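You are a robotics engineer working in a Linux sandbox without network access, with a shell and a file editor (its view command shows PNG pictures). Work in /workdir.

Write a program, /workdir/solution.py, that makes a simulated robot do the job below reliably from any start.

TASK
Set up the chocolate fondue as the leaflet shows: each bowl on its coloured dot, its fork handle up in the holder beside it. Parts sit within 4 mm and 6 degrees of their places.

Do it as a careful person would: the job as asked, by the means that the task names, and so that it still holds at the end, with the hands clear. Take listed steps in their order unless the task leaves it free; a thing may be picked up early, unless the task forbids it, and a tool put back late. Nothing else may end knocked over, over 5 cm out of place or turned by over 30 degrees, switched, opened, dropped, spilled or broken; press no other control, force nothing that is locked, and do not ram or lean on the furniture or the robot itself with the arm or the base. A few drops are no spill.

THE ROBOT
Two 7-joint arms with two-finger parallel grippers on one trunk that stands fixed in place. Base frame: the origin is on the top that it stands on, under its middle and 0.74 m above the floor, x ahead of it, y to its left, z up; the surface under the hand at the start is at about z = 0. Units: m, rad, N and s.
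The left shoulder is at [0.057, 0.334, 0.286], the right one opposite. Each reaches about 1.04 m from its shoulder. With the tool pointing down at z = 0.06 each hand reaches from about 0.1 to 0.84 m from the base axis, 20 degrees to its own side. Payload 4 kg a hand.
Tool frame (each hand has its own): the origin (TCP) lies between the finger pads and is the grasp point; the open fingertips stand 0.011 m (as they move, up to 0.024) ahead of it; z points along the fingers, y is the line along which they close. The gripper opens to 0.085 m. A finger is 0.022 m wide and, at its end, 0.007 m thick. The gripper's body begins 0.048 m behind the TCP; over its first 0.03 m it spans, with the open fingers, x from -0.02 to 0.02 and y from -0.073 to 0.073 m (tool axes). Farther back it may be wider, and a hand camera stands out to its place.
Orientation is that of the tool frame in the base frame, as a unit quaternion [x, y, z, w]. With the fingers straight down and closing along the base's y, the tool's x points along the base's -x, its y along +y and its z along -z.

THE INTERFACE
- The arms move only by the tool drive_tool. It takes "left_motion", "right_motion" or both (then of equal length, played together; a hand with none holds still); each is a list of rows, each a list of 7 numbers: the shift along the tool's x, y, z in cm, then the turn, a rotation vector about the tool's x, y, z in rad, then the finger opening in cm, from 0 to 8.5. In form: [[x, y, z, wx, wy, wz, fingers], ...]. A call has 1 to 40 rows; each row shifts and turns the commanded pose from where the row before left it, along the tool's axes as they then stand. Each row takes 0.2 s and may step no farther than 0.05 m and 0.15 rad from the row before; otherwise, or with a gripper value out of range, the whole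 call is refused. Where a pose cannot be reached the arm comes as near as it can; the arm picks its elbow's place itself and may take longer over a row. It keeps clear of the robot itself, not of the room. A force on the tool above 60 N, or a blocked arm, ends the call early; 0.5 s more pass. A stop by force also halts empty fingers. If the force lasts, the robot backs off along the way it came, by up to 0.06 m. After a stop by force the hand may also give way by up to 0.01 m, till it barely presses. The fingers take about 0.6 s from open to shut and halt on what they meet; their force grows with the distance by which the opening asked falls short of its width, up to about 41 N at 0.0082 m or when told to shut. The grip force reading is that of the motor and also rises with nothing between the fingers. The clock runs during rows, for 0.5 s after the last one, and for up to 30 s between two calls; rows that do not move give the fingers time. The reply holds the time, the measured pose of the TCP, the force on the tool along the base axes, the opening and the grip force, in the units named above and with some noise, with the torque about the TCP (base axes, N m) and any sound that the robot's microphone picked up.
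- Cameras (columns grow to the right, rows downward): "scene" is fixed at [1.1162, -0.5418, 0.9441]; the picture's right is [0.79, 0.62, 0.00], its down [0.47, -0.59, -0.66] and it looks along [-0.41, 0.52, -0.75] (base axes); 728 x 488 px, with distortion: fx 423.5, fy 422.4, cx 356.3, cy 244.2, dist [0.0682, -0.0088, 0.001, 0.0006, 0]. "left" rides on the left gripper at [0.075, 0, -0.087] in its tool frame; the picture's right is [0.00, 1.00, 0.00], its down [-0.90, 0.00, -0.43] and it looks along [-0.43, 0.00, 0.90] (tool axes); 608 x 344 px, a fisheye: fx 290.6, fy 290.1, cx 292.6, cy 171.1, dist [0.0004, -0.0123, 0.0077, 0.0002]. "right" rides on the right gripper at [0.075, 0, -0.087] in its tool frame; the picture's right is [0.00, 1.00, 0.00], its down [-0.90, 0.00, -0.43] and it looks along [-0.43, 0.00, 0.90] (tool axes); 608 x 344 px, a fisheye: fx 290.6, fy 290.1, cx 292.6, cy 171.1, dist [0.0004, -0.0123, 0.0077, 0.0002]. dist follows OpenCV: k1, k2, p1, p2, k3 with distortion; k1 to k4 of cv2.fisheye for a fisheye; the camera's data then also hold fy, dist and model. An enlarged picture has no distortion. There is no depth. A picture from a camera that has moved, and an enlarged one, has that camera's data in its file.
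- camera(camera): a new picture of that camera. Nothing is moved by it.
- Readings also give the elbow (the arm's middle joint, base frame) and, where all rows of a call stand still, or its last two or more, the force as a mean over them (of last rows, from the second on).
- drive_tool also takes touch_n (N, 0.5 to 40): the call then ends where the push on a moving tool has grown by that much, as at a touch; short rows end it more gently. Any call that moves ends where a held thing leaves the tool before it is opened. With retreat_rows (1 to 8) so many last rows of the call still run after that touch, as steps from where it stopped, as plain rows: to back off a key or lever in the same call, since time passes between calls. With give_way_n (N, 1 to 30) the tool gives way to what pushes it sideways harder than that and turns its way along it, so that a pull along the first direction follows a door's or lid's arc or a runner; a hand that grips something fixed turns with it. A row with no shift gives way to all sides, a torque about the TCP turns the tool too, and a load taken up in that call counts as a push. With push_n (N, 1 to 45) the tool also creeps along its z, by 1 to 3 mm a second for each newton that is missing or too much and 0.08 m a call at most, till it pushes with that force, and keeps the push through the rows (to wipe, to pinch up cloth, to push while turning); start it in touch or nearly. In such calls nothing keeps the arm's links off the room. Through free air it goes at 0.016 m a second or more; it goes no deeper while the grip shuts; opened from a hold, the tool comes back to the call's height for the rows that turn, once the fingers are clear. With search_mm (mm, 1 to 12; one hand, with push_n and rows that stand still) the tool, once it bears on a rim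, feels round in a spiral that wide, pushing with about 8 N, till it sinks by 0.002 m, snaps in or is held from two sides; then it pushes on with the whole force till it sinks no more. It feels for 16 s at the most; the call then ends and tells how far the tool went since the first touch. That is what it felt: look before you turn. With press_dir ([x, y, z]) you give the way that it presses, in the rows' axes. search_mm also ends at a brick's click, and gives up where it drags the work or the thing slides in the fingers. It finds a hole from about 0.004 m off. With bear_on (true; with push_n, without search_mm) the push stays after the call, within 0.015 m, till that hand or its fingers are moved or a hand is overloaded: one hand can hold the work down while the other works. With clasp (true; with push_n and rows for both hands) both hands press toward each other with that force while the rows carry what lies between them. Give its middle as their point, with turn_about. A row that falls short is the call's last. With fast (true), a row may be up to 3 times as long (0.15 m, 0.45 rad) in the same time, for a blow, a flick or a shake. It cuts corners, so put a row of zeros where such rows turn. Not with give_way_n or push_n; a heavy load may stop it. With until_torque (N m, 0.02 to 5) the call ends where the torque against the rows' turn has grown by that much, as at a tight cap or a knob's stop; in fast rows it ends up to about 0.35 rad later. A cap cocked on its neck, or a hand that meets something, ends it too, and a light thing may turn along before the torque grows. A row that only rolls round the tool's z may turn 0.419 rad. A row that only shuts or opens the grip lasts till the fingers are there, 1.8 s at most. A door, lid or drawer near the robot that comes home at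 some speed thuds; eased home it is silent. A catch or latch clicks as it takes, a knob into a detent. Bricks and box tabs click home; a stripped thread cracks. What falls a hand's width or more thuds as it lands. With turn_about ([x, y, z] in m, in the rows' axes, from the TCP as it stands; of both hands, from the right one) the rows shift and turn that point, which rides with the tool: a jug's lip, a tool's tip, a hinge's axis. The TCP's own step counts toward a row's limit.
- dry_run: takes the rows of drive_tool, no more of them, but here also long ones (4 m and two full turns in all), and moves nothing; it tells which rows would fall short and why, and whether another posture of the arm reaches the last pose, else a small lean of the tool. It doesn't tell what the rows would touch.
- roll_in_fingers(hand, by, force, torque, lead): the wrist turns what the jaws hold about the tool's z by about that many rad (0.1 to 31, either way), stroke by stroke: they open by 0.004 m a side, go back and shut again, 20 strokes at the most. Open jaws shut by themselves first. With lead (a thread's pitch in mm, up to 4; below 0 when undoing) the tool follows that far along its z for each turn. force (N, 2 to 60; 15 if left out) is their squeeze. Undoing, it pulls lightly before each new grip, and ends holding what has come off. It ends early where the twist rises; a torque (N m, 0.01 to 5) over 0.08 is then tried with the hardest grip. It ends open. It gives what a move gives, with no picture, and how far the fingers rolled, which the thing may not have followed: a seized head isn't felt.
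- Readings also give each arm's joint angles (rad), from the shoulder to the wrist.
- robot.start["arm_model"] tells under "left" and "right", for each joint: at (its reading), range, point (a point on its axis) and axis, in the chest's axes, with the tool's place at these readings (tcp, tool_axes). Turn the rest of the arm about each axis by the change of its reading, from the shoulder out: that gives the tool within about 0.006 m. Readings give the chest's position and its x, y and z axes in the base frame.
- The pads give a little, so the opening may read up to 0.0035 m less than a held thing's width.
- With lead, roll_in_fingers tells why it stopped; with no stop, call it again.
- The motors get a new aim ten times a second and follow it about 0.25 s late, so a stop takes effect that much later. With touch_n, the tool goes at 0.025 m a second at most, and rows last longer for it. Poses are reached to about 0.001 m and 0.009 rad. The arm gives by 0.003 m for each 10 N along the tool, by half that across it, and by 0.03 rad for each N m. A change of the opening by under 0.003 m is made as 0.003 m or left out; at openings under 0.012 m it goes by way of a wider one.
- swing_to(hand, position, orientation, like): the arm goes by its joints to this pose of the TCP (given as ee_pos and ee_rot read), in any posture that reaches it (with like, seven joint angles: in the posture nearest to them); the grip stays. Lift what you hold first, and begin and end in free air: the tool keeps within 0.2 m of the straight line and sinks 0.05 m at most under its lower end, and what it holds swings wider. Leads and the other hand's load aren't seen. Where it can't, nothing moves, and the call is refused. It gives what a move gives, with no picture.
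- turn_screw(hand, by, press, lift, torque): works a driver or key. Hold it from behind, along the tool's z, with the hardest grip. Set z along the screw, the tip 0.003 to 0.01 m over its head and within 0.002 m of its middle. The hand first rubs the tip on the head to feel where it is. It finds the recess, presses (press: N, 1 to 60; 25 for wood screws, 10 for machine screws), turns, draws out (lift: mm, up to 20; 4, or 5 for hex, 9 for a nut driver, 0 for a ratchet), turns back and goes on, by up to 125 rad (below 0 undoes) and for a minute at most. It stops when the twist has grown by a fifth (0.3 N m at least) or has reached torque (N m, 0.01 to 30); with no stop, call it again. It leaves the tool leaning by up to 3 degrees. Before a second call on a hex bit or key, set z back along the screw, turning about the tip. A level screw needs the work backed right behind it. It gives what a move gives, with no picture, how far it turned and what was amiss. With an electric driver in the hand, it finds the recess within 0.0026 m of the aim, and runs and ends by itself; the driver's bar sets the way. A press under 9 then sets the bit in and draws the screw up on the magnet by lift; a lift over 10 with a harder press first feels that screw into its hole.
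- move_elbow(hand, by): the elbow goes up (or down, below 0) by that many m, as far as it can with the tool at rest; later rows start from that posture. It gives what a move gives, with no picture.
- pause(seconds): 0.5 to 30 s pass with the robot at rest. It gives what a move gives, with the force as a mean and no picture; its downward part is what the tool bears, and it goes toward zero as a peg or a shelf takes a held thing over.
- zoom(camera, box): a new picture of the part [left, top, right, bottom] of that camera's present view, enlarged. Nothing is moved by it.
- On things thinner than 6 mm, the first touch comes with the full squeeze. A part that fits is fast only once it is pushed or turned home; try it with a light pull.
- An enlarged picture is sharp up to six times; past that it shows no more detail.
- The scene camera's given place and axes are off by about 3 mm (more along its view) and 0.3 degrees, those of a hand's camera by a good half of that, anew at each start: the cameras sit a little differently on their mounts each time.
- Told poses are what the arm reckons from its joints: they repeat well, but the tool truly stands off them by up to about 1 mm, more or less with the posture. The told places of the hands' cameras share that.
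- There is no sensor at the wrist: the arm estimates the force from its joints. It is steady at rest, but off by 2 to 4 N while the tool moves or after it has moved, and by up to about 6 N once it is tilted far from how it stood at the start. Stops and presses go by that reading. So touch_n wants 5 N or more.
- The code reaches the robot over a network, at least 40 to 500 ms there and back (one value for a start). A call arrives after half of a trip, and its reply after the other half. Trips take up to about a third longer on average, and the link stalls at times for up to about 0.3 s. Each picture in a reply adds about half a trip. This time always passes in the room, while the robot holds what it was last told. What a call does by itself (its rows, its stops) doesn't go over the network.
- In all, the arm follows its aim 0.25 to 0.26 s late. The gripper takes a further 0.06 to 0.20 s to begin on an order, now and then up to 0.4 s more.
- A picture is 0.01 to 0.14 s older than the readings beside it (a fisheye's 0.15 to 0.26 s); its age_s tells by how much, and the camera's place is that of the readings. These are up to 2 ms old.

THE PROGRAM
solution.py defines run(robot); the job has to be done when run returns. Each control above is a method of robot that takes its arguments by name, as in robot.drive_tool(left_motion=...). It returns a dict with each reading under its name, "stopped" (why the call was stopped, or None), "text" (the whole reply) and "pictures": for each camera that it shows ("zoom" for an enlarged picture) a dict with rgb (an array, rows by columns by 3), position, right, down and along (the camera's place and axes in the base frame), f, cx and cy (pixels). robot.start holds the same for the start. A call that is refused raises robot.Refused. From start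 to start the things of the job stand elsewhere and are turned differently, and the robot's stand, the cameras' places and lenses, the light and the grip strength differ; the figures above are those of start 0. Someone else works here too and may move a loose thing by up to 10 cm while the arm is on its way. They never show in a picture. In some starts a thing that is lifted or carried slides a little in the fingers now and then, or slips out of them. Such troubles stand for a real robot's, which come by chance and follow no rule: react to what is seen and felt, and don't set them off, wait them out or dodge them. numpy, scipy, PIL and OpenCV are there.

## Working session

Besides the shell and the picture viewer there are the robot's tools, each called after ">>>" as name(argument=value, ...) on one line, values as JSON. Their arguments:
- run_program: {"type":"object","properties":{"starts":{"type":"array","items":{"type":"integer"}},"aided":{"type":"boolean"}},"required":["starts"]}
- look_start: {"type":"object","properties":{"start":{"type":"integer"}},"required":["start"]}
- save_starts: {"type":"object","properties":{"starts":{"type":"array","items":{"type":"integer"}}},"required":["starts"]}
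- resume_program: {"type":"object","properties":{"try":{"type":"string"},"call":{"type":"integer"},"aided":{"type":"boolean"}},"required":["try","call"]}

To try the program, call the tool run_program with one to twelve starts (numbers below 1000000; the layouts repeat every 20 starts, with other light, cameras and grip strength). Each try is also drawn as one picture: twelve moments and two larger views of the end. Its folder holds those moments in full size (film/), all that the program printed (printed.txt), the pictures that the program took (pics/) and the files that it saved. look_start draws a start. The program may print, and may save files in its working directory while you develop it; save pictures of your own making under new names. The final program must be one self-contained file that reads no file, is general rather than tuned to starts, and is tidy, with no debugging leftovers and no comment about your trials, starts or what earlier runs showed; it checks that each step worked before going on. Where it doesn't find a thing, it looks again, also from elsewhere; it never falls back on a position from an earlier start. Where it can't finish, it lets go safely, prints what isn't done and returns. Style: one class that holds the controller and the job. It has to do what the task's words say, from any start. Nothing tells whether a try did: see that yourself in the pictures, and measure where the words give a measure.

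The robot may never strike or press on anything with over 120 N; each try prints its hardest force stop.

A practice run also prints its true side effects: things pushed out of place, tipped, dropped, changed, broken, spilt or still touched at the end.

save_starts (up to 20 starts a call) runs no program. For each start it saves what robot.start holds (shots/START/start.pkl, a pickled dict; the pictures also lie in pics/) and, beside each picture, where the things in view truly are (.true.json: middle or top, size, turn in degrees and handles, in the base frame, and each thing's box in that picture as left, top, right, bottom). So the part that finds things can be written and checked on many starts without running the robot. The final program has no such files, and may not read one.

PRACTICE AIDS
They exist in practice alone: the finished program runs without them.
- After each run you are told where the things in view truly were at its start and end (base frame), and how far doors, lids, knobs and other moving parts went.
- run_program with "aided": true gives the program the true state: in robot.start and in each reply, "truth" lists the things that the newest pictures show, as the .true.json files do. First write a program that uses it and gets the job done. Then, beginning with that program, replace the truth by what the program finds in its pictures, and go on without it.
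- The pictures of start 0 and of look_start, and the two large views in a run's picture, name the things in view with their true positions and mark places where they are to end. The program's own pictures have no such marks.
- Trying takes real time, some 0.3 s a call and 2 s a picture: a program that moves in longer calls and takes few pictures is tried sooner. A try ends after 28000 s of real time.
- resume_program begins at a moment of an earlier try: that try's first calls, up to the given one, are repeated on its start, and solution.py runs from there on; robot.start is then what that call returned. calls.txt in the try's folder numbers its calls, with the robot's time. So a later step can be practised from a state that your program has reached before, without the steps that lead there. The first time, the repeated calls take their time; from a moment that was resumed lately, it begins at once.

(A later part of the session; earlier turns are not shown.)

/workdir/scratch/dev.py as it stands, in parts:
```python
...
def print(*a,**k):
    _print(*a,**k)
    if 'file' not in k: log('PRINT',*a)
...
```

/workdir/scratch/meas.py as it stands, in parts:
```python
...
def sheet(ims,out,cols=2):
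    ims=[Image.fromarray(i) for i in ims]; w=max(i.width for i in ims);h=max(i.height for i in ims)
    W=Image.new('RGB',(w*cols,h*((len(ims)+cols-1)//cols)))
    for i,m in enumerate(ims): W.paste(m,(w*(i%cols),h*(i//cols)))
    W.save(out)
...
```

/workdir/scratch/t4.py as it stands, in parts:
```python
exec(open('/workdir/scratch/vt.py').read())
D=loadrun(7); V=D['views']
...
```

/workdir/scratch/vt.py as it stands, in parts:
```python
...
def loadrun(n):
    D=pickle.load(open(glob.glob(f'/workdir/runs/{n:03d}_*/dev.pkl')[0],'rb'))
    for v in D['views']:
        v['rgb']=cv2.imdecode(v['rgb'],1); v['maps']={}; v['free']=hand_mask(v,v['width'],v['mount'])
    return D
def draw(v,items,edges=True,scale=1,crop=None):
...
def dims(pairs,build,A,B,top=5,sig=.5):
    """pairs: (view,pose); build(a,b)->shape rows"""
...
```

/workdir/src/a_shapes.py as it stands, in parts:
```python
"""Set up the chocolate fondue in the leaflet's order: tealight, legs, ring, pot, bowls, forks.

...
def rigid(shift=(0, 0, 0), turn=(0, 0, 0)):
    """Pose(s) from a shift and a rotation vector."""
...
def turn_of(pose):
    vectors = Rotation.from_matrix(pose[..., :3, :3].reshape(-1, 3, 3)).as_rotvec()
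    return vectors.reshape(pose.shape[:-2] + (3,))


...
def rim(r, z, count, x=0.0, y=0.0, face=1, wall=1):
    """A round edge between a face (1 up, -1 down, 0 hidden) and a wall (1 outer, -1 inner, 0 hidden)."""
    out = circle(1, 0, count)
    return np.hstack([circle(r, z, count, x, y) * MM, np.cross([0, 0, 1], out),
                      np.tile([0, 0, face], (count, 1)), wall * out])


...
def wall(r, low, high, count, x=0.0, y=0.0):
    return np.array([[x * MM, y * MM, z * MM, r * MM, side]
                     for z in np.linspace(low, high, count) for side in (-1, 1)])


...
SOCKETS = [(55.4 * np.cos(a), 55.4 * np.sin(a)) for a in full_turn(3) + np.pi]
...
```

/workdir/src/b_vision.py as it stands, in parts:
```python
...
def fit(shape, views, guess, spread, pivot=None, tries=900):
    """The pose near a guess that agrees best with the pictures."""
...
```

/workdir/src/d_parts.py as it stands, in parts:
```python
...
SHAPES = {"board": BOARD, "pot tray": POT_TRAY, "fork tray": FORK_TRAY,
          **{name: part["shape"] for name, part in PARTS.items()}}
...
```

View /workdir/scratch/a.png

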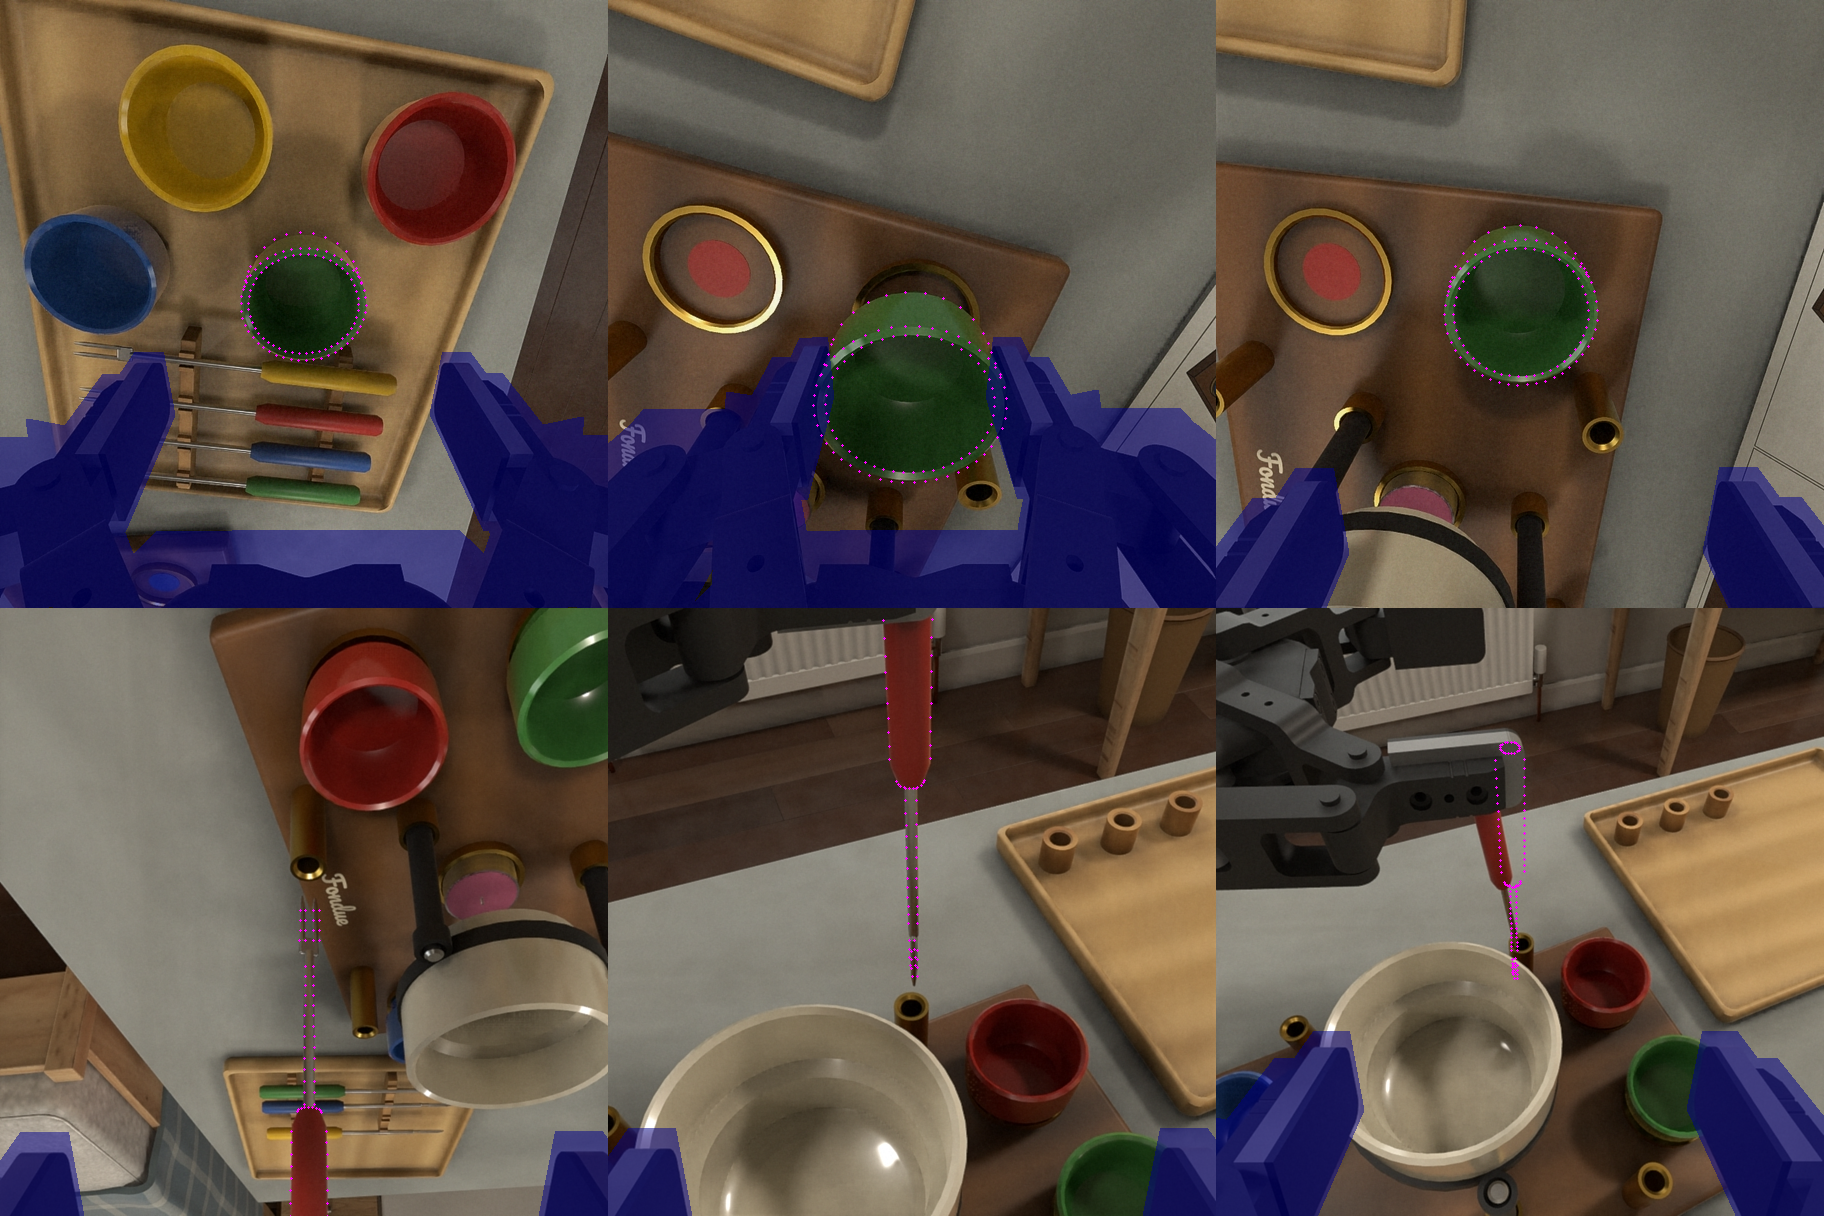

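```bash
cd /workdir; cat > scratch/t5.py <<'E'
exec(open('/workdir/scratch/vt.py').read())
D=loadrun(8); V=D['views']; M=D['meas']
def collect(word,z0,extra=lambda m:True):
    out=[]
    for m in M[56:330]:
        r=m['result']
        if word in m['name'] and r['edge']>.6 and r['paint']>.5 and m['pivot'] is None and r['pose'][2,2]>.99 and extra(m):
            z=min(z0,key=lambda z:abs(z-r['pose'][2,3]))
            if abs(z-r['pose'][2,3])>.004: continue
            for k in m['views']:
                if V[k].get('model')=='fisheye': continue
                g=rigid([*r['pose'][:2,3],z],[0,0,turn_of(r['pose'])[2]])
                f=fit(SHAPES[m['name']],[V[k]],g,[.001,.001,.0002,0,0,0],tries=60); out.append((V[k],f['pose']))
    return out
def rep(n,pairs,R,Z,top=7,**k):
    print(n,len(pairs),[(a,b,float(c)) for a,b,c in dims(pairs,lambda a,b:rim(a,b,60,**k),R,Z,top,.6)])
B=collect('bowl',[.005]); rep('bowl top',B,np.arange(23,29,.15),np.arange(32,37,.3),wall=0); rep('bowl low',B,np.arange(20,29,.3),np.arange(0,16,.7),3,face=-1); rep('bowl in',B,np.arange(17,26,.3),np.arange(1,14,.7),3,face=0,wall=-1)
print('wall',dims(B,lambda a,b:wall(a,14,30,6),np.arange(26,29,.1),[0],2))
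B=collect('tealight',[.005,.018]); rep('tea top',B,np.arange(16.5,20,.1),np.arange(12,17,.3),wall=0); rep('tea low',B,np.arange(17,20,.2),np.arange(-1,4,.4),2,face=-1)
B=collect('pot',[.005,.074]); rep('pot top',B,np.arange(41,48,.15),np.arange(58,63,.3),wall=0); rep('pot low',B,np.arange(43,48,.3),np.arange(20,34,.7),3,face=-1);  rep('pot in',B,np.arange(30,44,.4),np.arange(2,36,1),4,face=0,wall=-1)
B=collect('ring',[.005,.093]); rep('ring',B,np.arange(41,50,.15),np.arange(-1,11,.4),wall=0)
print('eye',dims(B,lambda a,b:np.vstack([rim(a,b,20,*at,wall=0) for at in SOCKETS]),np.arange(3.5,9,.15),np.arange(6,11,.4),4))
B=collect('leg',[.005,.018]); rep('leg',B,np.arange(2,7,.1),np.arange(72,89,.4),wall=0); print('wall',dims(B,lambda a,b:wall(a,30,70,10),np.arange(5.5,6.5,.05),[0],2),dims(B,lambda a,b:wall(a,77,84,5),np.arange(3.5,4.5,.05),[0],2))
E
time python3 scratch/t5.py
```

```text
bowl top 9 [(27.8, 34.4, 0.8), (24.8, 34.4, 0.71), (26.3, 36.5, 0.44), (26.15, 32.0, 0.32)]
bowl low 9 [(26.9, 11.9, 0.81), (23.9, 0.7, 0.36), (23.6, 15.4, 0.29)]
bowl in 9 [(18.8, 8.7, 0.39), (17.0, 8.0, 0.1), (24.5, 3.1, 0.07)]
wall [(27.8, 0.0, np.float64(0.53)), (26.3, 0.0, np.float64(0.36))]
tea top 2 [(19.2, 14.1, 0.82), (18.6, 15.9, 0.54), (18.1, 14.1, 0.38)]
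tea low 2 [(18.8, -1.0, 0.53), (19.8, 1.8, 0.51)]
pot top 4 [(46.85, 60.4, 0.85), (42.8, 60.4, 0.82), (44.75, 61.6, 0.56), (44.15, 58.0, 0.38), (41.0, 59.5, 0.07)]
pot low 4 [(46.9, 28.4, 0.79), (43.3, 31.9, 0.23), (43.0, 27.0, 0.21)]
pot in 4 [(37.2, 30.0, 0.63), (36.0, 9.0, 0.59), (42.4, 34.0, 0.49), (35.6, 16.0, 0.31)]
ring 3 [(48.65, 9.8, 0.71), (42.5, 9.0, 0.66), (42.35, 2.6, 0.63), (43.4, 10.6, 0.45), (43.4, 7.8, 0.42), (48.5, 0.6, 0.38), (46.7, 3.0, 0.26)]
eye [(4.85, 8.4, np.float64(0.48)), (7.85, 9.6, np.float64(0.43))]
leg 11 [(4.0, 85.6, 0.53), (6.0, 74.8, 0.52), (2.7, 86.8, 0.49), (4.0, 75.6, 0.29), (3.0, 84.4, 0.27), (4.1, 79.6, 0.23), (6.2, 83.2, 0.19)]
wall [(5.95, 0.0, np.float64(0.79))] [(4.0, 0.0, np.float64(0.54))]
real	0m17.521s
user	0m17.152s
sys	0m0.620s
```

```bash
cd /workdir; python3 - <<'E'
exec(open('/workdir/scratch/vt.py').read())
D=loadrun(8); V=D['views']; M=D['meas']
ids=[i for i,m in enumerate(M) if m['pivot'] is not None and 'fork' not in m['name']]
print([(i,M[i]['name'],M[i]['views'],round(M[i]['result']['edge'],2)) for i in ids])
ims=[draw(V[35],[],True,2,(150,230,450,530)),draw(V[53],[],True,2,(270,0,570,300))]
for i in (58,93,99): m=M[i]; ims.append(draw(V[m['views'][0]],[(SHAPES[m['name']],m['result']['pose'])],True,1))
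m=M[ids[-1]]; ims.append(draw(V[m['views'][0]],[(SHAPES[m['name']],m['result']['pose'])],True,2,(150,230,450,530)))
sheet(ims,'scratch/a.png',3)
E
```

```text
[(58, 'tealight', [13], np.float64(0.67)), (66, 'leg 1', [16], np.float64(0.8)), (75, 'leg 2', [20], np.float64(0.46)), (76, 'leg 2', [20], np.float64(0.55)), (78, 'leg 2', [21], np.float64(0.48)), (79, 'leg 2', [21], np.float64(0.48)), (81, 'leg 2', [22], np.float64(0.77)), (86, 'leg 3', [25], np.float64(0.86)), (93, 'ring', [29], np.float64(0.65)), (94, 'ring', [29], np.float64(0.65)), (99, 'pot', [32], np.float64(0.69)), (110, 'green bowl', [35], np.float64(0.59)), (111, 'green bowl', [35], np.float64(0.67)), (118, 'red bowl', [38], np.float64(0.67)), (124, 'yellow bowl', [42], np.float64(0.63)), (125, 'yellow bowl', [42], np.float64(0.69)), (131, 'blue bowl', [45], np.float64(0.62)), (132, 'blue bowl', [45], np.float64(0.67))]
```

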